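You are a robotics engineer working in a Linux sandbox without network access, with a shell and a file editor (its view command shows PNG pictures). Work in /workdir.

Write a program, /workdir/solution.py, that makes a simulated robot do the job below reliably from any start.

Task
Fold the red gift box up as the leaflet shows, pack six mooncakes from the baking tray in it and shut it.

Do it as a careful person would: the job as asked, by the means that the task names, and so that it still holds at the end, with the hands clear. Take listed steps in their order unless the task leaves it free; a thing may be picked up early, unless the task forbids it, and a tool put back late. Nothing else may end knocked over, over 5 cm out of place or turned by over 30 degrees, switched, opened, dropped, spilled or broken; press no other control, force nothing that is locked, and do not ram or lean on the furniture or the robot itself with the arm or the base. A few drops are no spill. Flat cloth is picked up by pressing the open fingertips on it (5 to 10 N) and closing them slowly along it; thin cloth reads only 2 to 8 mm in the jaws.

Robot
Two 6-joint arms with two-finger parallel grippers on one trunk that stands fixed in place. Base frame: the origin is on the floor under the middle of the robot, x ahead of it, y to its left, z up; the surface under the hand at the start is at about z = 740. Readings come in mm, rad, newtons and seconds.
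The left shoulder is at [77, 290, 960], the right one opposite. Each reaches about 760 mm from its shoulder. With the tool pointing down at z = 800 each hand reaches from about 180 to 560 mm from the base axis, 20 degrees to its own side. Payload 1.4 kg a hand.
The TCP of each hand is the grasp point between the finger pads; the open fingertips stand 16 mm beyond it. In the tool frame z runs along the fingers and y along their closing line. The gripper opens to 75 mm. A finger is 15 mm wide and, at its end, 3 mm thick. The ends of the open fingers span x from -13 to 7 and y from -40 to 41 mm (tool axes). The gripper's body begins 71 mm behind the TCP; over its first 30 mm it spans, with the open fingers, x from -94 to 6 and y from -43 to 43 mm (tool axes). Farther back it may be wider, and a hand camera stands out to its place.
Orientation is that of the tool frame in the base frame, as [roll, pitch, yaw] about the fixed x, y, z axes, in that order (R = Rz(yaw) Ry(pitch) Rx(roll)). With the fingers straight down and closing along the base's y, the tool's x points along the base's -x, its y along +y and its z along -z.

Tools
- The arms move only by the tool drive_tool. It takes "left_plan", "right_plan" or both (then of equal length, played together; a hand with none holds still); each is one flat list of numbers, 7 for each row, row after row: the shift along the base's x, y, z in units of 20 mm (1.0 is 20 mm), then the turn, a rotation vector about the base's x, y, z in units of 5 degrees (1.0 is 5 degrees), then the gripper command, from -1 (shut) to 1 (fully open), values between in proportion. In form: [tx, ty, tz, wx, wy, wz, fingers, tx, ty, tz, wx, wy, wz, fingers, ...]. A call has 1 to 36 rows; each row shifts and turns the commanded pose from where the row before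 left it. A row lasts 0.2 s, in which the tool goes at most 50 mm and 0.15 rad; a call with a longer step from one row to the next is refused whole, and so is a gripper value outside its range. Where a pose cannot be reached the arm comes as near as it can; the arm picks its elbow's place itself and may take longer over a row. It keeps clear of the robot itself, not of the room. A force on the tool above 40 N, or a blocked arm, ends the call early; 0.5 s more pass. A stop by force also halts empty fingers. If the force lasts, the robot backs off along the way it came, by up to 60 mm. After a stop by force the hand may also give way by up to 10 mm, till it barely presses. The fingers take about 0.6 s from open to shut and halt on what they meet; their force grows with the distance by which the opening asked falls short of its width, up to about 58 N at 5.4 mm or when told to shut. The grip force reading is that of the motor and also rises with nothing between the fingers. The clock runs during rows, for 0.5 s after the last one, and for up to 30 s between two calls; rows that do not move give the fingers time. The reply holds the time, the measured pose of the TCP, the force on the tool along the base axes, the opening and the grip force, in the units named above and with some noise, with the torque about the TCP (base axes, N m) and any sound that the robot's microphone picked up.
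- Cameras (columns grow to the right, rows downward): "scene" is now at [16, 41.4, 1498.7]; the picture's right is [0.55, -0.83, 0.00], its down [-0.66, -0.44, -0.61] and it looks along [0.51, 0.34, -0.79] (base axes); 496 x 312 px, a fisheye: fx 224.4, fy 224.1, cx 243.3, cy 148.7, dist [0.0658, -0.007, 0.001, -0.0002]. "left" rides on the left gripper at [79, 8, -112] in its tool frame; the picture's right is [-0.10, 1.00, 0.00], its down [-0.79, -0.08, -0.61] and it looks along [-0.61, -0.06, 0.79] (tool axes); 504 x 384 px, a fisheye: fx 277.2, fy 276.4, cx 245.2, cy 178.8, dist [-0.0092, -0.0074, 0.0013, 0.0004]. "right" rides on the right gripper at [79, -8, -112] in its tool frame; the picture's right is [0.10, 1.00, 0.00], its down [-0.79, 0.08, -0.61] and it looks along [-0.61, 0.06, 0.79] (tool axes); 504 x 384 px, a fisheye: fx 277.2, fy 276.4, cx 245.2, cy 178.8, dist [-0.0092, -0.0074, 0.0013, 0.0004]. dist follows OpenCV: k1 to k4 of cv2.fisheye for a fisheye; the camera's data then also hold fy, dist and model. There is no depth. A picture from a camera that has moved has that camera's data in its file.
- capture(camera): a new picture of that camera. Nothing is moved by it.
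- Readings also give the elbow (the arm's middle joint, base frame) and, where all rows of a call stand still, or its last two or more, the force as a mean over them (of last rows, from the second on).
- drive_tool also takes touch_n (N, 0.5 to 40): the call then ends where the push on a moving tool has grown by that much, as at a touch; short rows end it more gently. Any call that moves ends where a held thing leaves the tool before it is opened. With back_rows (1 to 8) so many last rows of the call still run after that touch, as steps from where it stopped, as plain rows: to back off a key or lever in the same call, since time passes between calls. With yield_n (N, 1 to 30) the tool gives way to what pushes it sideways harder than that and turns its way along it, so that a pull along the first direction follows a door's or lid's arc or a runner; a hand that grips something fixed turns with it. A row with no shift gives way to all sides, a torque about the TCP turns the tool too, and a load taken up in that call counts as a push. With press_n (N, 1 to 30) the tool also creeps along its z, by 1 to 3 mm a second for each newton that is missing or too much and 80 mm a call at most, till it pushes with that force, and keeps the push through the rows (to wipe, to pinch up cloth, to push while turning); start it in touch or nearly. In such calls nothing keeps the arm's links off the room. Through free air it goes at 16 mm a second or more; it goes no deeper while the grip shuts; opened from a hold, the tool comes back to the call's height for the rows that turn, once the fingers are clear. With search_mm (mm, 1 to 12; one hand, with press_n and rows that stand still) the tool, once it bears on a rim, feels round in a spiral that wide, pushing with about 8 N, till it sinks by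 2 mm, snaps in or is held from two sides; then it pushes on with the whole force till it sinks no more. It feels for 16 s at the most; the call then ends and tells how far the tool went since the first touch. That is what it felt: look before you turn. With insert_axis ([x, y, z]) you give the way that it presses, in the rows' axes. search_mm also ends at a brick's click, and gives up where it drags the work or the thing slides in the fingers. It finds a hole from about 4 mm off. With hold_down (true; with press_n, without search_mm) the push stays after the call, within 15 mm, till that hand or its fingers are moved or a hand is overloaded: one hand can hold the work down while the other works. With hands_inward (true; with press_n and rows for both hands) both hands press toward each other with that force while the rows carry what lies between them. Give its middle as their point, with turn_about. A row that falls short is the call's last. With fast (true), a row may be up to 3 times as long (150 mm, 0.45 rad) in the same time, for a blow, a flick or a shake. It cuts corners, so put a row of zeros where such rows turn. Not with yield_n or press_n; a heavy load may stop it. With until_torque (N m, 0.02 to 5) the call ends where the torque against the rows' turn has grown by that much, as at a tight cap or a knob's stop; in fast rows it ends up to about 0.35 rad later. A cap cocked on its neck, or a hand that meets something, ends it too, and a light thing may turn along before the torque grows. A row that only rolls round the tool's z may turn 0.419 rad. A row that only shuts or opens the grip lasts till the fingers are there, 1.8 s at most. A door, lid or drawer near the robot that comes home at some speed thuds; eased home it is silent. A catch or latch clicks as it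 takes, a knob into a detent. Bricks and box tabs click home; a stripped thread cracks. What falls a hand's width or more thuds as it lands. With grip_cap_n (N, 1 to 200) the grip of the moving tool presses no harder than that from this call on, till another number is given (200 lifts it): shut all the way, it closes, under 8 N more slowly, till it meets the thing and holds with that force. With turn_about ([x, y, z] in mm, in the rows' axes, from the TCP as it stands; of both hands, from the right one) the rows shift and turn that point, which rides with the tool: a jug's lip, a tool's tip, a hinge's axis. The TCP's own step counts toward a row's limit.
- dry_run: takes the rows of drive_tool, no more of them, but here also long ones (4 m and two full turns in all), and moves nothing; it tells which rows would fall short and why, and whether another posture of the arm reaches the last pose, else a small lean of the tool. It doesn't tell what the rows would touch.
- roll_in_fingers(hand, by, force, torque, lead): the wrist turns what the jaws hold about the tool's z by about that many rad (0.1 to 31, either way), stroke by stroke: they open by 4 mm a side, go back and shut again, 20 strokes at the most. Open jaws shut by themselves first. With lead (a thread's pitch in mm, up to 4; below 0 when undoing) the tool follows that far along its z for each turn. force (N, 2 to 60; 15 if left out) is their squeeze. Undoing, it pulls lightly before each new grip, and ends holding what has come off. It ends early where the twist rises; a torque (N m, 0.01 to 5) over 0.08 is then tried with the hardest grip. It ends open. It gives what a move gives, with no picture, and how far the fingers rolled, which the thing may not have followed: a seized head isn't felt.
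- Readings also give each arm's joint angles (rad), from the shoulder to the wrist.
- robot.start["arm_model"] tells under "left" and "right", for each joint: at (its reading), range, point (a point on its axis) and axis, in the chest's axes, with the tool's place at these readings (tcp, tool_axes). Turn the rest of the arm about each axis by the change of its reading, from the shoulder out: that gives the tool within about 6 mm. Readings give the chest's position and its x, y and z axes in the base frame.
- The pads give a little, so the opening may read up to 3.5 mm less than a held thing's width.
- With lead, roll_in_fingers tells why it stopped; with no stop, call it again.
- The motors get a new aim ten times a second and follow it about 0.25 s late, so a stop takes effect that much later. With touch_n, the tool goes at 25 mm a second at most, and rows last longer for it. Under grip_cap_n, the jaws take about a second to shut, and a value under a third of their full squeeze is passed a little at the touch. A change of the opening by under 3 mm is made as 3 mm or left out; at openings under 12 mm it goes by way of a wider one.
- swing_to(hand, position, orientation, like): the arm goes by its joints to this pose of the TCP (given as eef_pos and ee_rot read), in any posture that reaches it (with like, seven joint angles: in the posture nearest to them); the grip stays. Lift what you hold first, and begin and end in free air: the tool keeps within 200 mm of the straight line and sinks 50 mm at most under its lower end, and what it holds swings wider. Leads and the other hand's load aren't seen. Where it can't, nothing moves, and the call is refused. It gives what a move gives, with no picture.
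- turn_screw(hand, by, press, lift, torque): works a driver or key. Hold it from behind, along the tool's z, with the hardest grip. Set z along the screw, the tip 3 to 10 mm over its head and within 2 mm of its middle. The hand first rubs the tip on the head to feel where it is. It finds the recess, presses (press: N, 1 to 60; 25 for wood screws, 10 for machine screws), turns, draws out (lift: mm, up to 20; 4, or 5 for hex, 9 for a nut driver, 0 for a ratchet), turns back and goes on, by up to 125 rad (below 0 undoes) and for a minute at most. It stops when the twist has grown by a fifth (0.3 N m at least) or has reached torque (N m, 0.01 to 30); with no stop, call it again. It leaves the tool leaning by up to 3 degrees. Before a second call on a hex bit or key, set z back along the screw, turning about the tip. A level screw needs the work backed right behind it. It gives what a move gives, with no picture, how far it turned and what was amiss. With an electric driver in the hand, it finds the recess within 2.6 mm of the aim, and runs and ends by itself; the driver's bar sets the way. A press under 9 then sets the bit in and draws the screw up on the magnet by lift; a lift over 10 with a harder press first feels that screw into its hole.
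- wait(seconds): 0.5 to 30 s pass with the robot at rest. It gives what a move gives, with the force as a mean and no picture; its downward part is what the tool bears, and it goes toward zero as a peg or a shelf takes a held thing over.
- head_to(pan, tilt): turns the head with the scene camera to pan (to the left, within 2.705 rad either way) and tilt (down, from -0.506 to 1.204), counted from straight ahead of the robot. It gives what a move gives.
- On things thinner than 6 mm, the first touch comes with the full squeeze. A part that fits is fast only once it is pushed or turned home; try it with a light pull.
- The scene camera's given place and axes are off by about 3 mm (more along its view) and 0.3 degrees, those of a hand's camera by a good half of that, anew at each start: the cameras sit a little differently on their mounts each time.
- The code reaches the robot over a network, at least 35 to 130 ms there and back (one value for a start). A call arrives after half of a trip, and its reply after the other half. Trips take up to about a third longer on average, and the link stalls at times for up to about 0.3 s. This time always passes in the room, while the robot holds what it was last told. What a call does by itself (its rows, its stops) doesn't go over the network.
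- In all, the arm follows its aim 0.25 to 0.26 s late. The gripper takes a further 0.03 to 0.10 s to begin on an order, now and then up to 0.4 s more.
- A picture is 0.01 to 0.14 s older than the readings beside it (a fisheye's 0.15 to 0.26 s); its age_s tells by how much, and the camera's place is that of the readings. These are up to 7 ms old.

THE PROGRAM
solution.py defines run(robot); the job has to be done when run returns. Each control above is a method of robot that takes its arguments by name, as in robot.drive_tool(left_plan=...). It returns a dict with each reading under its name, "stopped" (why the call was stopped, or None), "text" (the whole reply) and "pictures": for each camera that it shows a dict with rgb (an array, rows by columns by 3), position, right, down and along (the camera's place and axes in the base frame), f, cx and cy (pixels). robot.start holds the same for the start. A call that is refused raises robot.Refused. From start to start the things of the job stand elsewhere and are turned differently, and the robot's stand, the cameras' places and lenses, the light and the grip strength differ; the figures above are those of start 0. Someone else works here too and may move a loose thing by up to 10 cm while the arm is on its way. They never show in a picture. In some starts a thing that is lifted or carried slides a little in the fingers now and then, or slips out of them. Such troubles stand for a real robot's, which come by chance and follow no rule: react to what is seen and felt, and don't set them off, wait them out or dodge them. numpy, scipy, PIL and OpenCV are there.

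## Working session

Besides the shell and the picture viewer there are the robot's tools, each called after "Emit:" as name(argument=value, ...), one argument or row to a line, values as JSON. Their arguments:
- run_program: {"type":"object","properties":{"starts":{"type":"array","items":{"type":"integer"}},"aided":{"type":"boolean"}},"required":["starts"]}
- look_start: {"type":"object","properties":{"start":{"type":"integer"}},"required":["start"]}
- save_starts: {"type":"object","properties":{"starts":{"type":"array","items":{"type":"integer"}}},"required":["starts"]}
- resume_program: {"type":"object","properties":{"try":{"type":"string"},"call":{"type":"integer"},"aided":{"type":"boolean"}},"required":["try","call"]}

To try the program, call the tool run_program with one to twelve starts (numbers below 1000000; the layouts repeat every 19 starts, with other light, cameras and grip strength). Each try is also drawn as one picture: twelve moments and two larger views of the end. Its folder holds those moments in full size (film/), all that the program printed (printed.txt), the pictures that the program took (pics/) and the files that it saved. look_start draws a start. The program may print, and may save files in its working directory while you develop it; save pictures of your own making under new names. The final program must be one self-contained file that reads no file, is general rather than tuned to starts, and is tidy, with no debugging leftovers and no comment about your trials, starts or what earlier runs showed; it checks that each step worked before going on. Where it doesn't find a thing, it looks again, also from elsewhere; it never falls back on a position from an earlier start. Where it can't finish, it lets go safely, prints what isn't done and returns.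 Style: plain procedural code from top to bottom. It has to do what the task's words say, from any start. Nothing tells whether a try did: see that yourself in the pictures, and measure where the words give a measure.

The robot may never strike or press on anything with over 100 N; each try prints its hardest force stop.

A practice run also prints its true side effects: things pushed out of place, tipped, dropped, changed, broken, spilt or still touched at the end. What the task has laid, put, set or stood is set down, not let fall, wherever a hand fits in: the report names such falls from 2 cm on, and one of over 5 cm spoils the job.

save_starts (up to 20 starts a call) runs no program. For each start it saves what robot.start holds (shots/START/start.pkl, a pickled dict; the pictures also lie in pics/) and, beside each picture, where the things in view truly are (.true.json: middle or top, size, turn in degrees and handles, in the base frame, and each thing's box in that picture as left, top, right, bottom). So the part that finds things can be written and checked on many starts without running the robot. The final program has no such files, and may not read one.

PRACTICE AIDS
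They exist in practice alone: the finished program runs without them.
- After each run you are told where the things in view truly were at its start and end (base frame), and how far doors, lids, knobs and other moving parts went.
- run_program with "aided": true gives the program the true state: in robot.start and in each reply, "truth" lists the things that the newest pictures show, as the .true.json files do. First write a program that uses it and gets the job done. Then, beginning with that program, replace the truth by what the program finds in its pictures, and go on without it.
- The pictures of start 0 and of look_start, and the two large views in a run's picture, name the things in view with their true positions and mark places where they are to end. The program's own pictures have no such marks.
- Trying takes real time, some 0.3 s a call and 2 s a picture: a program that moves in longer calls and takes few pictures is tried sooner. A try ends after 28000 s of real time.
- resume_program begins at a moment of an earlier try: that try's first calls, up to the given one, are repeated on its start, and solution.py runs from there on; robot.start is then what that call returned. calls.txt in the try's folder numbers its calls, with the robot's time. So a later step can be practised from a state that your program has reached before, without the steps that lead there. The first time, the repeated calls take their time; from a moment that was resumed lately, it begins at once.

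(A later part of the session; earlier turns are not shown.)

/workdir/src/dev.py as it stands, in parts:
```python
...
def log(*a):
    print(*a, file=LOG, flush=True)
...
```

```bash
cd /workdir; cat > tmp/sw.py <<'E'
import sys,re
# first shutting attempt, compact
for d in sys.argv[1:]:
    L=open(f'runs/{d}/log.txt').read().split('\n')
    idx=[i for i,l in enumerate(L) if l.startswith('===== shutting')]
    if not idx: continue
    out=[]
    for l in L[idx[0]+1:]:
        if l.startswith(('=====','DONE')): break
        m=re.match(r'#(\d+) t=\d+ (\w) tip \[(.*?)\] e \[(.*?)\] (\[.*?\])',l)
        g=lambda k:(re.search(r'\b'+k+r'=(-?\d+)',l.split('|')[-1]) or [0,'-'])[1]
        if m and m[5]!='[]':
            tip=[round(float(x)) for x in m[3].split()]; e=[round(float(x)) for x in m[4].split()]
            out.append(f"#{m[1]}{m[2]}({tip[0]},{tip[2]})e({e[0]},{e[2]}) {g('back')}/{g('lid')}/{g('flap')}")
        elif ' look ' in l: out.append('look'+re.search(r'err \[.*?\]',l)[0][3:]+' '.join(re.findall(r'(?:back|lid|flap)=\d+/\d+',l)))
        elif 'TROUBLE' in l: out.append(l); break
    print(d,'; '.join(out)); print()
E
python3 tmp/sw.py 106_start{62,43,33,56,24,51}
```

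```text
106_start62 look [ 2.7 -2.4 -0.7]; #632l(260,124)e(1,-6) 33/0/39; #633l(219,161)e(-2,-3) 44/0/42; #634l(181,191)e(2,-2) 55/2/42; #635l(135,210)e(0,0) 68/4/42; #636l(90,215)e(0,-1) 79/5/42; #637l(43,212)e(0,-1) 90/7/42; #638l(7,201)e(2,0) -/21/42; #639l(-26,180)e(3,0) -/35/42; look [ 3.7 -0.5 -0. ]; #643r(-18,202)e(-1,2) -/35/42; #644r(-31,171)e(-6,-6) -/42/46; #647r(-51,144)e(-6,-9) -/53/46; #648r(-58,133)e(-4,-5) -/58/46; #649r(-64,119)e(-4,-2) -/64/46; look [ 2.7 -1.9 -0.1]; #653l(86,16)e(1,5) 90/64/45; #654r(-56,104)e(-3,-10) 90/70/52; #655r(-50,113)e(-1,-6) 90/69/46; #656r(-43,112)e(0,-3) 90/70/39; #657r(-27,111)e(16,8) 90/69/39; #658r(-34,102)e(15,8) 90/74/39; #659r(-36,99)e(15,9) 90/75/39; #663r(-79,49)e(4,7) 90/-/19; #665r(-82,90)e(0,1) 90/70/30; look [ 2.4 -2.3  0.3]flap=59/32

106_start43 look [ 5.3 -1.6  0.4]; look [ 5.3 -1.6  0.4]; #620l(263,120)e(2,-8) 35/0/41; #621l(220,159)e(-3,-3) 45/0/40; #622l(186,186)e(2,-5) 54/2/40; #623l(142,208)e(2,-4) 66/4/40; #624l(91,215)e(-1,-5) 78/6/40; #625l(49,212)e(5,-3) 88/8/42; #626l(8,198)e(5,-4) 90/19/45; #627l(-29,178)e(4,-2) -/34/45; look [ 6.6 -0.3 -0.4]; #631r(-12,201)e(3,1) -/35/45; #632r(-27,169)e(-4,-9) -/42/46; #635r(-46,144)e(-2,-10) -/53/46; #636r(-55,132)e(0,-6) -/58/46; #637r(-61,119)e(3,-3) -/64/46; look [ 6.  -1.9 -0.4]; #641l(87,14)e(3,4) 90/64/46; #642r(-50,104)e(3,-10) 90/72/44; #643r(-28,116)e(16,3) 90/67/40; #644r(-28,114)e(21,8) 90/68/40; #645r(-34,106)e(20,5) 90/72/40; #646r(-33,100)e(19,9) 90/74/40; #650r(-74,47)e(8,5) 90/-/14; #652r(-79,86)e(3,-3) 90/71/27; look [ 4.7 -1.7 -0.1]flap=60/28

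106_start33 look [-4.7  2.6 -0.4]; #637l(252,116)e(-3,-7) 30/0/52; #638l(220,153)e(-2,-5) 43/1/52; #639l(182,184)e(-2,-4) 54/3/52; #640l(137,203)e(-2,-3) 65/5/52; #641l(92,211)e(0,-2) 76/7/52; #642l(47,211)e(0,0) 88/9/52; #643l(7,198)e(0,2) 90/20/54; #644l(-29,174)e(0,0) -/36/57; look [-3.9  3.5 -0.3]; #648r(-19,193)e(-2,0) -/36/57; #649r(-33,163)e(-8,-8) -/40/66; #652r(-52,139)e(-8,-9) -/50/66; #653r(-60,124)e(-9,-8) -/60/59; #654r(-59,112)e(-4,-2) -/69/55; look [-3.3  2.6 -0.3]flap=60/54; #658l(88,14)e(4,4) 85/69/54; #659r(-56,106)e(-3,-8) 85/70/67; #660r(-54,109)e(-4,-9) 85/69/68; #661r(-42,115)e(-1,-1) 85/65/89; #662r(-46,110)e(-2,-3) 85/67/85; #663r(-48,97)e(-6,-6) 85/72/88; #669r(-75,46)e(7,5) 89/-/18; #671r(-82,89)e(0,-1) 86/75/33; look [-5.3  3.3 -0.3]back=58/52 lid=46/53 flap=59/38

106_start56 look [1.8 4.4 0.9]; #645l(256,113)e(0,-7) 30/0/51; #646l(225,152)e(1,-5) 42/1/51; #647l(182,186)e(-1,-3) 54/3/51; #648l(136,201)e(0,-4) 65/5/53; #649l(90,210)e(1,-3) 76/7/55; #650l(43,208)e(1,-2) 88/9/55; #651l(4,194)e(1,-2) -/21/56; #652l(-29,173)e(2,-1) -/36/56; look [2.3 2.4 0.7]flap=60/56; #656r(-17,195)e(-2,0) -/36/56; #657r(-30,167)e(-7,-6) -/38/65; #660r(-50,144)e(-8,-5) -/46/66; #661r(-56,133)e(-7,2) -/51/66; #662r(-63,115)e(-9,2) -/65/58; look [3.  4.5 0.9]flap=61/57; #666l(90,12)e(6,1) 86/65/56; #667r(-65,112)e(-13,-1) 86/65/67; #668r(-63,115)e(-15,-3) 86/64/67; #669r(-63,116)e(-17,-5) 85/64/71; #670r(-50,128)e(-11,10) 85/57/110; #671r(-49,128)e(-5,16) 85/57/112; #672r(-48,128)e(1,22) 84/57/114; #673r(-47,128)e(3,38) 84/57/117; #674r(-47,128)e(5,38) 84/57/117; #675r(-47,127)e(6,37) 84/57/117; #679r(-89,35)e(-7,-5) 87/89/91; #681r(-87,88)e(-5,-1) 86/68/75; look [1.9 5.1 0.4]flap=59/70

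106_start24 look [ 6.8 -4.1  0. ]; #597l(238,137)e(0,-6) 28/12/50; #598l(198,173)e(-1,-3) 41/13/52; #599l(156,199)e(2,0) 50/16/51; #600l(105,208)e(2,-2) 62/20/52; #601l(56,209)e(2,-1) 72/23/53; #602l(10,198)e(2,0) 81/28/55; #603l(-10,188)e(3,1) -/30/59; #604l(-30,175)e(2,1) -/32/63; look [ 7.9 -4.  -0.5]; #608r(-13,197)e(1,2) -/32/63; #609r(-28,168)e(-6,-4) -/36/72; #612r(-47,144)e(-6,-5) -/47/69; #613r(-56,128)e(-7,-4) -/59/61; #614r(-60,116)e(-4,3) -/67/58; look [ 8.5 -3.8 -0. ]; #618l(90,14)e(5,4) 85/67/57; #619r(-65,105)e(-14,-8) 85/71/51; #620r(-50,109)e(-4,-10) 85/67/77; #621r(-36,111)e(3,-5) 85/63/107; #622r(-39,108)e(4,-6) 85/65/104; #623r(-41,100)e(1,-1) 85/68/106; #627r(-84,36)e(-2,-4) 89/94/86; #629r(-81,86)e(0,-2) 88/95/85; look [ 6.7 -5.1 -1.3]flap=92/85

106_start51 look [-5.4 -1.1  0.5]; #574l(258,124)e(-2,-4) 33/0/41; #575l(220,160)e(-1,-2) 44/1/42; #576l(181,188)e(-2,-3) 55/3/42; #577l(137,206)e(-2,-2) 66/5/42; #578l(93,213)e(0,-2) 77/7/42; #579l(47,213)e(-1,0) 88/8/42; #580l(7,201)e(-1,1) 90/20/43; #581l(-28,178)e(0,0) -/35/47; look [-6.2 -2.2 -0.7]; #585r(-16,198)e(1,1) -/35/46; #586r(-32,170)e(-6,-4) -/39/59; #589r(-52,143)e(-7,-9) -/51/58; #590r(-59,128)e(-6,-7) -/57/58; #591r(-64,116)e(-4,-2) -/62/57; look [-7.  -2.5 -0.4]flap=49/56; #595l(86,13)e(2,2) 90/63/55; #596r(-59,100)e(-7,-14) 90/66/73; #597r(-56,106)e(-10,-14) 90/64/75; #598r(-50,112)e(-6,-11) 90/60/85; #599r(-45,106)e(-6,-13) 90/62/103; #600r(-43,95)e(-5,-12) 90/66/113; #605r(-85,37)e(-3,-3) 90/93/87; #607r(-84,85)e(-2,-4) 89/93/87; look [-4.4 -2.8 -0.8]flap=92/87
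```

```bash
cd /workdir; cat tmp/roll.sh; for d in 48 50; do echo == $d; tmp/roll.sh 106_start$d 1 2>&1 | cut -c1-170 | head -48; done
```

```text
#!/bin/bash
n=$(grep -n "===== rolling" runs/$1/log.txt | sed -n "${2:-1}p" | cut -d: -f1)
sed -n "$((n+1)),\$p" runs/$1/log.txt | awk '/=====/{exit} {print}' | grep -E " t=|PLAN|TROUBLE|HEARD|RECALL" | sed -E 's/ +/ /g; s/\.[0-9]([] ])/\1/g; s/\. / /g; s/\.\]/]/g; s/ t=[0-9]+//; s/box=\[[^]]*\]//; s/, 90, 90, 90, 90//; s/\[ /[/g; s/ tip / /' | cut -c1-150
== 48
PLAN 0 lock r z[0 0 -0]x[0 -0 -0] hold ('left side', (-10, 118)) z[0 0 -1]x[-1 0 0]
#356 l [-11 102 103] e [-1 1 0] [] F [-0 1 0] gap 50 0 |  rfe=84 
#359 l [-9 101 17] e [0 -0 -0] [] F [-0 1 1] gap 50 0 |  rfe=84 
#360 l [-9 101 17 ] e [0 -0 -1 ] [] F [-0 0 2] gap 2 51 |  ls=90 lfe=84 rfe=84 
#361 l [-9 100 17] e [0 -1 -0] [90] F [-0 2 12] gap 2 53 |  ls=90 lfe=84 rfe=84 
#362 r [-189 -43 83] e [2 -1 -0] [] F [1 0 0] gap 14 0 |  ls=90 lfe=85 rfe=84 
#365 r [-176 -14 33 ] e [-0 3 1] [31, 0, 3] F [-6 -3 1] gap 13 0 |  ls=90 inner=1 top=1 lfe=85 front=29 rfe=84 
#366 r [-160 -13 55] e [-1 4 2] [46, 0, 3] F [-4 -1 -0] gap 13 0 |  ls=90 inner=2 top=2 lfe=87 front=43 rfe=84 
#367 r [-130 -14 75] e [5 7 7 ] [61, 0, 3] F [-5 -1 0] gap 14 0 |  ls=90 inner=4 top=5 lfe=88 front=61 rfe=86 
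#368 r [-110 -14 82] e [1 10 5] [75, 0, 3] F [-7 -3 1] gap 13 0 |  ls=90 inner=5 top=6 lfe=89 front=72 rfe=87 
#369 r [-86 -25 85] e [-0 11 5] [90, 0, 3] F [-6 -1 -0] gap 13 0 |  ls=90 inner=5 top=6 lfe=89 front=86 rfe=89 rs=86 
#370 r [-75 -27 83] e [2 10 4] [90, 15, 3] F [-8 -1 -0 ] gap 16 0 |  ls=90 inner=9 top=11 lfe=90 front=90 rfe=90 rs=86 
#371 r [-77 -27 82] e [-0 9 6] [90, 30, 3] F [-5 0 4 ] gap 28 0 |  ls=90 inner=11 top=13 lfe=90 front=90 rfe=90 rs=86 
#372 r [-80 -29 80] e [-3 7 9] [90, 45, 3] F [-4 0 6] gap 40 0 |  ls=90 inner=12 top=16 lfe=90 front=91 rfe=90 rs=86 
#373 r [-78 -29 80] e [-1 6 8 ] [90, 45, 3] F [-3 1 6] gap 40 0 |  ls=90 inner=12 top=19 lfe=90 front=91 rfe=90 rs=86 
#374 r [-74 -28 76] e [2 6 4] [90, 45, 3] F [-10 -2 4] gap 40 0 |  ls=90 inner=13 top=28 lfe=90 front=91 rfe=91 rs=86 
#375 r [-66 -28 64 ] e [10 5 -0] [90, 60, 3] F [-4 -0 4] gap 51 0 |  ls=90 top=56 inner=13 front=91 rfe=93 lfe=90 rs=86 
#376 r [-67 -28 58] e [12 5 3 ] [90, 75, 3] F [1 2 3] gap 61 0 |  ls=90 top=67 inner=12 front=91 rfe=94 lfe=91 rs=87 
#377 r [-62 -29 41] e [2 -1 -1] [] F [-4 -0 5 ] gap 61 0 |  ls=90 top=95 inner=11 front=91 rfe=94 lfe=91 rs=90 
#378 r [-51 -31 38] e [1 -2 -4 ] [] F [-4 -0 6] gap 38 4 |  ls=90 top=98 inner=15 front=90 rfe=92 lfe=90 rs=90 
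#379 r [-51 -30 34] e [1 -1 -0] [] F [-0 1 8] gap 38 0 |  ls=90 top=98 inner=24 front=90 rfe=91 lfe=90 rs=90 
#380 r [-52 -30 29] e [1 -1 -5 ] [] F [-2 -0 6] gap 38 1 |  ls=90 inner=28 top=98 front=90 rfe=91 lfe=90 rs=90 
#381 r [-57 -31 28] e [-3 -2 -6] [] F [-0 0 8] gap 27 5 |  ls=90 top=98 inner=43 front=90 rfe=90 lfe=90 rs=90 
#382 r [-58 -33 9] e [8 -5 -2] [90, 84, 60] F [0 0 -0] gap 27 3 stopped in row 3 (right hand): the held thing left the tool; the commanded pose is now
#383 l [-4 101 17] e [3 -2 -0] [90] F [0 -0 0] gap 2 51 stopped in row 3 (right hand): the held thing left the tool; the commanded pose is now the mea
#383 r [-57 -32 8] e [8 -4 -3] [90, 84, 60] F [-0 0 1 ] gap 27 2 stopped in row 3 (right hand): the held thing left the tool; the commanded pose is no
#384 l [-3 101 17] e [4 -2 -0] [90] F [1 0 -0] gap 2 51 stopped in row 3 (right hand): the held thing left the tool; the commanded pose is now the mea
#384 r [-57 -33 7] e [8 -5 -4] [90, 84, 60] F [0 0 -0] gap 27 3 stopped in row 3 (right hand): the held thing left the tool; the commanded pose is now
#385 l [-3 102 17] e [4 -1 -0] [90] F [1 -0 0 ] gap 2 52 stopped in row 2 (right hand): the held thing left the tool; the commanded pose is now the me
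#385 r [-56 -32 7 ] e [9 -4 -5 ] [90, 84, 60] F [-0 -0 -0] gap 27 3 stopped in row 2 (right hand): the held thing left the tool; the commanded pose is
TROUBLE a stroke was cut short
#386 l [-3 102 17 ] e 0 F [1 0 -0] gap 14 0 stopped in row 3 (right hand): the held thing left the tool; the commanded pose is now the measured one | 
#387 l [-3 102 17] e 0 F [-1 0 -1 ] gap 14 0 |  ls=90 inner=60 front=89 rfe=90 top=97 lfe=90 rs=90 
#387 r [-56 -32 7] e 0 F [0 0 0] gap 27 2 |  ls=90 inner=60 front=89 rfe=90 top=97 lfe=90 rs=90 
#388 l [-4 103 87 ] e [-0 1 -0 ] [] F [0 0 -1] gap 14 0 |  inner=60 front=89 rfe=90 top=97 ls=90 rs=90 lfe=90 
#389 l [-86 277 243] e [1 -0 -0] [] F [0 -0 -1] gap 74 0 |  inner=61 front=89 rfe=90 top=97 rs=90 lfe=90 ls=90 
#390 r [-56 -32 7] e 0 F [1 -0 -1 ] gap 39 1 |  inner=50 front=88 rfe=90 top=92 rs=90 lfe=90 ls=90 
#391 r [-69 -56 60] e [-7 -2 -12] [] F [2 2 -1] gap 39 3 |  inner=52 rfe=90 front=88 top=88 rs=90 lfe=90 ls=90 
#392 r [-261 -430 243] e [-1 1 -1] [] F [0 1 -0] gap 74 0 |  ls=90 lfe=88 inner=34 top=57 front=52 
#394 l [-120 97 121] e [-2 -3 -0] [] F [-0 0 2 ] gap 74 0 |  rfe=87 rs=89 
#396 l [-94 310 246] e [-0 -1 2] [] F [-0 -1 -2] gap 74 0 |  
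#397 r [-134 21 99] e [-1 3 -0] [] F [-2 -2 0] gap 74 0 |  rfe=87 rs=89 
#400 r [-263 -398 240] e [-0 -1 -3] [] F [0 0 -0] gap 74 0 |  
== 50
PLAN 0 shift l (0, 122) z[0 -0 -1 ]x[-1 -0 0]
#273 l [-0 121 112] e [-0 3 1] [] F [0 0 1] gap 43 0 |  rfe=83 
#276 l [-2 105 21] e [-2 0 -0] [] F [-2 1 1] gap 43 0 |  rfe=83 
#277 l [-4 103 19] e [-4 -0 -2] [] F [-1 0 0] gap 2 16 |  rfe=83 
#278 l [-56 95 100] e [0 -0 -0] [] F [0 -1 -1] gap 43 0 |  rfe=83 
#280 l [52 229 245] e [-0 -0 1] [] F [-0 -0 -1] gap 74 0 |  
PLAN 0 lock r z[0 0 -0]x[0 -0 -0] hold ('left side', (-10, 118)) z[0 0 -1]x[-1 0 0]
#282 l [-10 102 103 ] e [-0 1 0 ] [] F [0 -0 1] gap 50 0 |  rfe=83 
#285 l [-12 103 17] e [-2 1 -0] [] F [0 0 1] gap 50 0 |  rfe=83 
#286 l [-12 102 17 ] e [-2 1 -1 ] [] F [1 -0 2] gap 2 52 |  ls=90 rfe=83 
#287 l [-12 102 16] e [-2 1 -1] [90] F [-2 1 11] gap 2 52 |  ls=90 lfe=84 rfe=83 
#288 r [-190 -43 84] e [3 -1 4] [] F [-3 -0 0] gap 14 0 |  ls=90 lfe=85 rfe=83 
#291 r [-177 -19 34] e [-0 -1 6] [30, 0, 0] F [-7 -1 0] gap 13 0 |  ls=90 inner=1 top=1 lfe=85 front=28 rfe=83 
#292 r [-156 -17 62 ] e [4 0 11] [45, 0, 0] F [-1 0 1 ] gap 13 0 |  ls=90 inner=2 top=3 lfe=87 front=46 rfe=83 
#293 r [-159 -17 59] e [0 1 14] [45, 0, 0] F [-1 1 3] gap 13 0 |  ls=90 inner=2 top=3 lfe=87 front=44 rfe=83 
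#294 r [-167 -18 52] e [-8 1 10] [45, 0, 0] F [-2 0 3] gap 13 0 |  ls=90 inner=2 top=3 lfe=86 front=39 rfe=83 
#295 r [-139 -18 74 ] e [-3 1 14] [60, 0, 0] F [-7 -0 2] gap 13 0 |  ls=90 inner=5 top=6 lfe=88 front=55 rfe=84 
#296 r [-111 -18 85 ] e [1 3 13] [75, 0, 0] F [-6 0 1] gap 13 0 |  ls=90 inner=6 top=7 lfe=89 front=71 rfe=86 
#297 r [-87 -22 85] e [0 8 10] [90, 0, 0] F [-8 0 0 ] gap 13 0 |  ls=90 inner=5 top=6 lfe=89 front=85 rfe=89 rs=84 
#298 r [-77 -23 84] e [0 10 8] [90, 15, 0] F [-12 2 1] gap 13 0 |  ls=90 inner=7 top=10 lfe=90 front=91 rfe=91 rs=84 
#299 r [-79 -24 81] e [-1 12 8] [90, 30, 0] F [-2 2 5] gap 25 0 |  ls=90 inner=11 top=14 lfe=90 front=91 rfe=91 rs=84 
#300 r [-80 -25 79] e [-4 13 9 ] [90, 45, 0] F [-1 2 5] gap 38 0 |  ls=90 inner=12 top=20 lfe=91 front=91 rfe=92 rs=84 
#301 r [-81 -25 79] e [-6 13 6] [90, 45, 0] F [-9 1 3] gap 38 0 |  ls=90 inner=11 top=20 lfe=91 front=91 rfe=92 rs=84 
#302 r [-79 -25 77] e [-4 14 2] [90, 45, 0] F [-11 1 3] gap 38 0 |  ls=90 inner=12 top=25 lfe=93 front=91 rfe=92 rs=84 
#303 r [-73 -26 70] e [-0 13 0] [90, 60, 0] F [1 2 5] gap 49 0 |  ls=90 top=45 inner=12 front=91 lfe=97 rfe=94 rs=84 
#304 r [-71 -27 56] e [3 13 -4] [90, 75, 0] F [0 2 4] gap 61 0 |  ls=90 top=70 inner=12 front=91 rfe=98 lfe=99 rs=86 
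#305 r [-69 -26 54] e [0 -0 11] [] F [-0 0 7 ] gap 61 0 |  ls=90 top=79 inner=13 front=91 rfe=98 lfe=98 rs=88 
#306 r [-68 -26 48 ] e [0 0 5] [] F [1 -0 7] gap 61 0 |  ls=90 top=90 front=91 inner=13 rfe=98 lfe=98 rs=90 
#307 r [-48 -26 43] e [9 0 0] [] F [-5 -0 5] gap 38 0 |  ls=90 top=98 inner=13 front=91 rfe=92 lfe=92 rs=90 
#308 r [-49 -26 42] e [7 0 7] [] F [-2 0 6] gap 38 0 |  ls=90 top=98 inner=13 front=91 rfe=92 lfe=92 rs=90 
#309 r [-51 -27 23] e [5 -0 -10] [] F [-0 0 6] gap 38 0 |  ls=90 inner=36 top=98 front=90 rfe=91 lfe=91 rs=90 
#310 r [-57 -28 16] e [-0 -1 -17] [] F [3 1 5] gap 26 3 |  ls=90 inner=56 front=90 top=98 rfe=90 lfe=90 rs=90 
#311 r [-58 -27 12] e [7 0 0] [90, 84, 60] F [5 1 11] gap 26 5 |  ls=90 inner=58 front=90 top=98 rfe=90 lfe=90 rs=90 
#312 r [-61 -27 11] e [5 0 -0] [90, 84, 60] F [1 0 13] gap 21 45 |  ls=90 inner=74 front=89 top=89 rfe=90 lfe=90 rs=90 
#313 r [-58 -27 6] e [7 1 -5] [90, 84, 60] F [0 -0 1] gap 30 1 stopped in row 1 (right hand): the force on the tool passed its limit at 40 N (the read
TROUBLE a stroke was cut short
#314 l [-10 102 16] e 0 F [0 -0 0] gap 14 0 |  ls=90 inner=64 front=88 rfe=90 top=90 lfe=90 rs=90 
#315 l [-10 102 82] e [-0 0 -4] [] F [1 -0 -2] gap 14 0 |  inner=64 front=88 rfe=90 top=90 ls=90 rs=90 lfe=90 
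#316 l [48 231 242] e [0 2 -2] [] F [0 0 -1] gap 74 0 |  inner=64 front=88 rfe=90 top=90 rs=90 lfe=90 ls=90 
#317 r [-78 -48 56] e [-14 0 -15 ] [] F [-0 1 -1] gap 30 2 |  inner=63 front=88 rfe=90 top=90 rs=90 lfe=90 ls=90 
#318 r [-452 -311 238] e [-7 -1 -7] [] F [1 -1 -0] gap 75 0 |  ls=88 lfe=86 inner=37 top=56 
RECALL right [-4 -6 -7]
#326 l [-31 61 133] e [-1 0 -0] [] F [-0 4 0] gap 74 0 |  front=52 rfe=84 rs=86 
#329 l [59 293 240] e [1 0 -4] [] F [2 -1 -0 ] gap 74 0 |  
RECALL left [0 1 -4]
#330 r [-93 8 117] e [2 -3 2] [] F [-2 -0 -0] gap 75 0 |  
#333 r [-434 -243 245 ] e [-1 2 -0] [] F [2 -2 1] gap 75 0 |  
#335 l [-98 119 124] e [0 0 1] [] F [0 -0 1] gap 74 0 |  
```

```bash
cd /workdir; n=$(grep -n "===== shutting" runs/106_start56/log.txt | head -1 | cut -d: -f1); sed -n "$((n+12)),$((n+48))p" runs/106_start56/log.txt | sed -E 's/ +/ /g; s/\.[0-9]([] ])/\1/g; s/\. / /g; s/\.\]/]/g; s/\[ /[/g; s/ tip / /' | cut -c1-200; grep "in box" runs/106_start56/log.txt | tail -8; sed -n '/^PANELS/,/^CREASES/p' src/p1_base.py; grep -n "def panel(" -A22 src/p1_base.py
```

```text
 alt 3862 0.91 -> 4058 0.92 {'back': 70, 'lid': 45, 'flap': 75}
#654 look right n=192 ok=0.91 chi=1 mis=3851 box [343 118 45] err [2 2 0] OFF top=90/85 inner=89/94 flap=60/56 | flap=56 lid=36
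#656 t=1455 r [-16 8 195 ] e [-2 3 0] [90, 34, 61] F [0 -0 1] gap 32 0 | box=[341 116 741 45 0] flap=56 lid=36 
#657 t=1456 r [-29 7 166] e [-7 2 -5] [90, 38, 61] F [2 -1 2] gap 32 0 | box=[341 116 741 45 0] flap=65 lid=38 
#658 t=1457 l [-29 61 222] e [0 0 -1] [] F [0 0 -1] gap 0 42 | box=[341 116 741 45 0] flap=65 lid=39 
#659 t=1461 l [163 248 241] e [-1 -0 -2] [] F [-1 -0 -2] gap 74 0 | box=[341 116 741 45 0] flap=65 lid=39 
#660 t=1462 r [-49 8 144] e [-7 3 -4] [90, 49, 61] F [4 -0 0] gap 32 0 | box=[341 116 741 45 0] flap=66 lid=46 
#661 t=1463 r [-55 8 133] e [-6 5 2] [90, 56, 61] F [1 0 2] gap 32 0 | box=[341 116 741 45 0] flap=66 lid=51 
#662 t=1464 r [-62 8 114] e [-8 7 1] [90, 63, 61] F [-0 0 2] gap 32 0 | box=[341 116 741 45 0] flap=58 lid=65 
#663 t=1466 l [115 3 82] e [-0 5 -3] [] F [-0 1 1] gap 59 0 | box=[341 116 741 45 0] flap=57 back=85 lid=65 lbe=89 rbe=89 
 alt 23 0.98 -> 149 0.98 {'back': 70, 'lid': 45, 'flap': 75}
#664 look left n=117 ok=0.98 chi=1 mis=3 box [344 120 45] err [3 4 0] OFF top=90/85 inner=89/94 flap=61/57 lbe=84/89 rbe=85/89 | flap=57 back=85 lid=65 lbe=89 rbe=89
#666 t=1472 l [90 -0 11] e [6 1 1] [90, 63, 61] F [3 0 24] gap 59 0 | box=[341 116 741 45 0] back=86 flap=56 lbe=89 rbe=89 lid=65 
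#667 t=1472 r [-65 9 111] e [-13 4 -1] [90, 61, 82] F [-14 -2 6] gap 31 0 | box=[341 116 741 45 0] back=86 flap=67 lbe=89 rbe=89 lid=65 
#668 t=1473 r [-63 8 115] e [-15 5 -2] [90, 61, 82] F [-12 -0 4] gap 31 0 | box=[341 116 741 45 0] back=86 flap=67 lbe=89 rbe=89 lid=64 
#669 t=1474 r [-62 7 115] e [-17 6 -4] [90, 61, 82] F [-8 -1 6] gap 31 0 | box=[342 116 741 46 0] back=85 flap=71 lbe=89 rbe=89 lid=64 
#670 t=1475 r [-49 7 128] e [-11 7 10 ] [90, 61, 100] F [-21 -1 12] gap 31 0 | box=[342 115 741 46 0] back=85 flap=110 lbe=89 rbe=89 lid=57 
#671 t=1475 r [-48 7 128] e [-4 8 16] [90, 61, 100] F [-14 -3 12] gap 31 0 | box=[342 115 741 46 0] back=85 flap=112 lbe=89 rbe=89 lid=57 
#672 t=1476 r [-47 6 127] e [1 9 22] [90, 61, 100] F [-15 -2 12] gap 31 0 | box=[342 115 741 46 0] back=84 flap=114 lbe=89 rbe=89 lid=57 
#673 t=1477 r [-47 8 127] e [3 10 37] [90, 65, 112] F [-20 -6 16] gap 31 0 | box=[342 115 741 46 0] back=84 flap=117 lbe=89 rbe=89 lid=57 
#674 t=1478 r [-46 7 127] e [5 7 37] [90, 65, 112] F [-19 -4 15] gap 31 0 | box=[342 115 741 46 0] back=84 flap=117 lbe=89 rbe=89 lid=57 
#675 t=1479 r [-47 9 127] e [6 7 37] [90, 65, 112] F [-19 -5 16 ] gap 31 0 | box=[342 115 741 46 0] back=84 flap=117 lbe=89 rbe=89 lid=57 
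#676 t=1480 r [-44 8 123 ] e [31 7 78] [] F [-24 -6 20] gap 31 0 | box=[342 114 741 46 0] back=84 flap=127 lbe=89 rbe=89 lid=59 
#677 t=1483 r [-71 6 38] e [35 4 61] [] F [-19 -5 19] gap 31 0 | box=[345 116 741 47 0] back=87 top=87 inner=92 flap=97 lbe=89 rbe=89 lid=91 
#678 t=1486 r [-79 4 32 ] e [-2 -1 -0] [] F [-0 -1 0] gap 46 0 | box=[345 116 741 47 0] back=87 top=87 inner=92 flap=90 lbe=89 rbe=89 lid=90 
#679 t=1490 r [-88 1 35] e [-6 -3 -5] [90, 90, 92] F [-0 -0 6] gap 60 1 | box=[345 116 741 47 0] back=87 top=87 flap=91 inner=92 lbe=89 rbe=89 lid=89 
wait box=[345 116 741 47 0] back=87 top=87 flap=91 inner=92 lbe=89 rbe=89 lid=89
#681 t=1497 r [-87 8 87] e [-5 2 -0] [90, 90, 92] F [-1 -0 -0] gap 60 0 | box=[344 116 741 47 0] back=86 flap=75 top=87 lbe=89 rbe=89 inner=92 lid=68 
#682 t=1500 l [113 0 82] e [-2 2 -3] [] F [-1 0 -0] gap 59 0 | box=[344 116 741 47 0] flap=74 top=87 back=84 inner=92 lid=68 lbe=89 rbe=89 
#683 t=1503 r [-347 -269 245] e [-0 6 0] [] F [0 1 -1] gap 75 0 | box=[346 117 741 47 0] lid=52 back=50 flap=70 lbe=86 rbe=86 
RECALL right [-5 3 0]
#684 t=1506 l [161 249 242] e [-2 1 -1] [] F [0 -1 -1] gap 74 0 | box=[346 117 741 47 0] flap=70 lid=52 lbe=86 back=50 
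 alt 22529 0.75 -> 8123 0.97 {'back': 50, 'lid': 50, 'flap': 60}
#685 look scene n=387 ok=0.97 chi=2 mis=8091 box [347 122 47] err [1 5 0] OFF flap=59/70 | flap=70 lid=52 lbe=86 back=50
===== shutting the lid
#686 t=1523 l [104 63 223] e [1 3 -1] [] F [-1 1 -0] gap 0 43 | box=[346 117 741 47 0] rbe=86 
#687 look left n=203 ok=0.96 chi=8 mis=-274 box [348 121 47] err [2 4 0] | rbe=86
   in box [33.3 -1.4]
   in box [-26.9 -53.9]
   in box [ 36.4 -59. ]
   in box [ 35.8 -57.9]
   in box [-26.3 -55.2]
   in box [32.5  1.7]
   in box [-27.4   4.8]
   in box [-29.5  56.9]
PANELS = blank_panels()
CREASES = list(PANELS)[1:]
```

```bash
cd /workdir; cat > tmp/fl.py <<'E'
import sys,re,glob
for d in sys.argv[1:]:
    L=open(f'{d}/log.txt').read().split('\n')
    for i0 in [i for i,l in enumerate(L) if l.startswith('===== folding the flap')]:
        out=[]
        for l in L[i0+1:]:
            if l.startswith(('=====','DONE')): break
            m=re.match(r'#(\d+) t=(\d+) (\w) tip \[(.*?)\] e \[(.*?)\] (\[.*?\])',l)
            g=lambda k:(re.search(r'\b'+k+r'=(-?\d+)',l.split('|')[-1]) or [0,'-'])[1]
            if l.startswith('PLAN'): out.append(l[9:60].strip() if 'twist' in l else 'mv')
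            elif m and m[6]!='[]': out.append(f"{m[6]}{g('flap')}")
            elif l.startswith('wait'): out.append('w'+g('flap'))
            elif ' look scene' in l: out.append('rest '+g('flap')+' '+' '.join(re.findall(r'flap=\d+/\d+',l)))
        print(d[5:],' '.join(out))
E
python3 tmp/fl.py runs/106_* runs/095_* | cut -c1-200; sed -n '/^def blank_panels/,/^PANELS/p' src/p1_base.py
```

```text
106_start24 mv rest -  twist l (288, -30) z[ 0.2 -0.5 -0.8]x[ 0.1  0.9 -0 rest -  [45]0 [45]48 [100]101 [48]50 rest 50 
106_start33 mv rest -  twist l (288, -30) z[ 0.  -0.5 -0.9]x[ 0.   0.9 -0 [45]0 [45]48 [100]102 [48]51 rest 51 
106_start43 mv rest -  twist l (288, 68) z[ 0.  -0.9 -0.5]x[ 0.   0.5 -0. [45]0 [45]48 [80]82 [37]40 rest 40 
106_start44 mv rest -  twist l (288, -68) z[ 0.  -0.5 -0.9]x[ 0.   0.9 -0 [45]0 [45]48 [100]103 [48]51 rest 51 
106_start49 mv rest -  twist l (288, -30) z[ 0.1 -0.5 -0.9]x[ 0.   0.9 -0 [45]0 [45]48 [100]103 [48]51 rest 51 
106_start51 twist r (288, -68) z[-0.   1.  -0.2]x[-0.3 -0.2 -0 [25]0 [25]24 [80]82 [37]40 rest - 
106_start52 mv rest -  twist l (288, -30) z[ 0.1 -0.5 -0.9]x[ 0.   0.9 -0 [45]1 [45]49 [100]103 [48]51 rest 51 
106_start55 twist l (288, -30) z[ 0.1 -0.5 -0.9]x[ 0.1  0.9 -0 [45]1 [45]48 [100]103 [48]51 rest 51 
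106_start56 mv rest -  twist l (288, -68) z[ 0.  -0.5 -0.9]x[ 0.   0.9 -0 [45]0 [45]49 [100]102 [48]51 rest 51 
106_start62 mv rest -  twist l (288, 30) z[ 0.1 -0.5 -0.9]x[ 0.1  0.9 -0. rest -  [45]0 [45]0 [100]0 [48]0 rest - flap=33/0
106_start62 twist l (288, 68) z[-0.  -0.9 -0.5]x[-0.1  0.5 -0. [45]0 [45]46 [80]81 [37]39 rest 39 
095_start38 mv rest -  twist l (288, -30) z[ 0.  -0.5 -0.9]x[ 0.   0.9 -0 [45]0 [45]48 [100]103 [48]51 rest 51 
095_start39 mv rest -  twist l (288, 30) z[ 0.1 -0.3 -0.9]x[ 0.   0.9 -0. [45]1 [45]47 [100]101 [48]50 rest 50 
095_start40 mv rest -  twist l (288, 30) z[ 0.1 -0.5 -0.9]x[ 0.1  0.9 -0. [45]0 [45]47 [100]102 [48]50 rest 50 
095_start41 twist r (288, -68) z[-0.1  0.9 -0.3]x[-0.3 -0.3 -0 [25]1 [25]24 [80]80 [37]38 rest - 
095_start45 mv rest -  twist l (288, -30) z[ 0.2 -0.5 -0.9]x[ 0.1  0.9 -0 [45]0 [45]47 [100]100 [48]50 rest 50 
095_start46 mv rest -  rest -  twist l (288, -30) z[ 0.  -0.5 -0.9]x[ 0.   0.9 -0 [45]0 [45]47 [100]101 [48]50 rest 50 
095_start47 twist r (288, -68) z[-0.   1.  -0.2]x[-0.3 -0.2 -0 [25]0 [25]26 [80]82 [37]40 rest - 
095_start54 twist r (288, -68) z[-0.   1.  -0.2]x[-0.2 -0.2 -1 [25]0 [25]25 [80]82 [37]40 rest - 
def blank_panels():
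    """Each panel of the flat blank: its parent, a point and the axis of its crease, its outline."""
    panels = {
        "floor": (None, (0, 0), Y, both_ways([(-76.5, 101.5), (76.5, 101.5)])),
        "front": ("floor", (-76.5, 0), Y, both_ways([(-125.5, 103), (-76.5, 103)])),
        "top": ("front", (-125.5, 0), Y, both_ways([(-132.4, 99), (-125.5, 99)])),
        "inner": ("top", (-132.4, 0), Y, both_ways([(-179, 38.5), (-182, 39.5), (-182, 71), (-179, 73), (-179, 96.3), (-132.4, 99)])),
        "back": ("floor", (76.5, 0), -Y, both_ways([(76.5, 102), (125.7, 102)])),
        "lid": ("back", (125.7, 0), -Y, both_ways([(125.7, 97), (270, 97)])),
        "flap": ("lid", (270, 0), -Y, both_ways([(270, 91.8), (311, 81)])),
    }
    for name, s in (("left", 1), ("right", -1)):
        sided = {
            "side": ("floor", (0, 101.5), s * X, [(-73.3, 101.5), (-73.3, 151.2), (73.3, 151.2), (73.3, 101.5)]),
            "front ear": (name + " side", (-73.3, 127), Y, [(-73.3, 105), (-132.3, 105), (-132.3, 139.5), (-110, 149.2), (-73.3, 149.2)]),
            "back ear": (name + " side", (73.3, 127), -Y, [(73.3, 105), (73.3, 149.2), (108, 149.2), (130.4, 139.5), (130.4, 105)]),
            "wing": ("lid", (198, 97), s * X, [(132.5, 97), (133.5, 102), (139.4, 110.7), (147.5, 120.2), (162, 130.4),
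                                               (178.7, 138.6), (247.4, 138.6), (263.5, 97)]),
        }
        for part, (parent, (u, v), axis, outline) in sided.items():
            panels[f"{name} {part}"] = (parent, (u, s * v), axis, [(a, s * b) for a, b in outline][::s])
    return {name: SimpleNamespace(parent=parent, pivot=np.array([*pivot, CARD / 2]), axis=axis, outline=np.array(outline, float))
            for name, (parent, pivot, axis, outline) in panels.items()}


PANELS = blank_panels()
```

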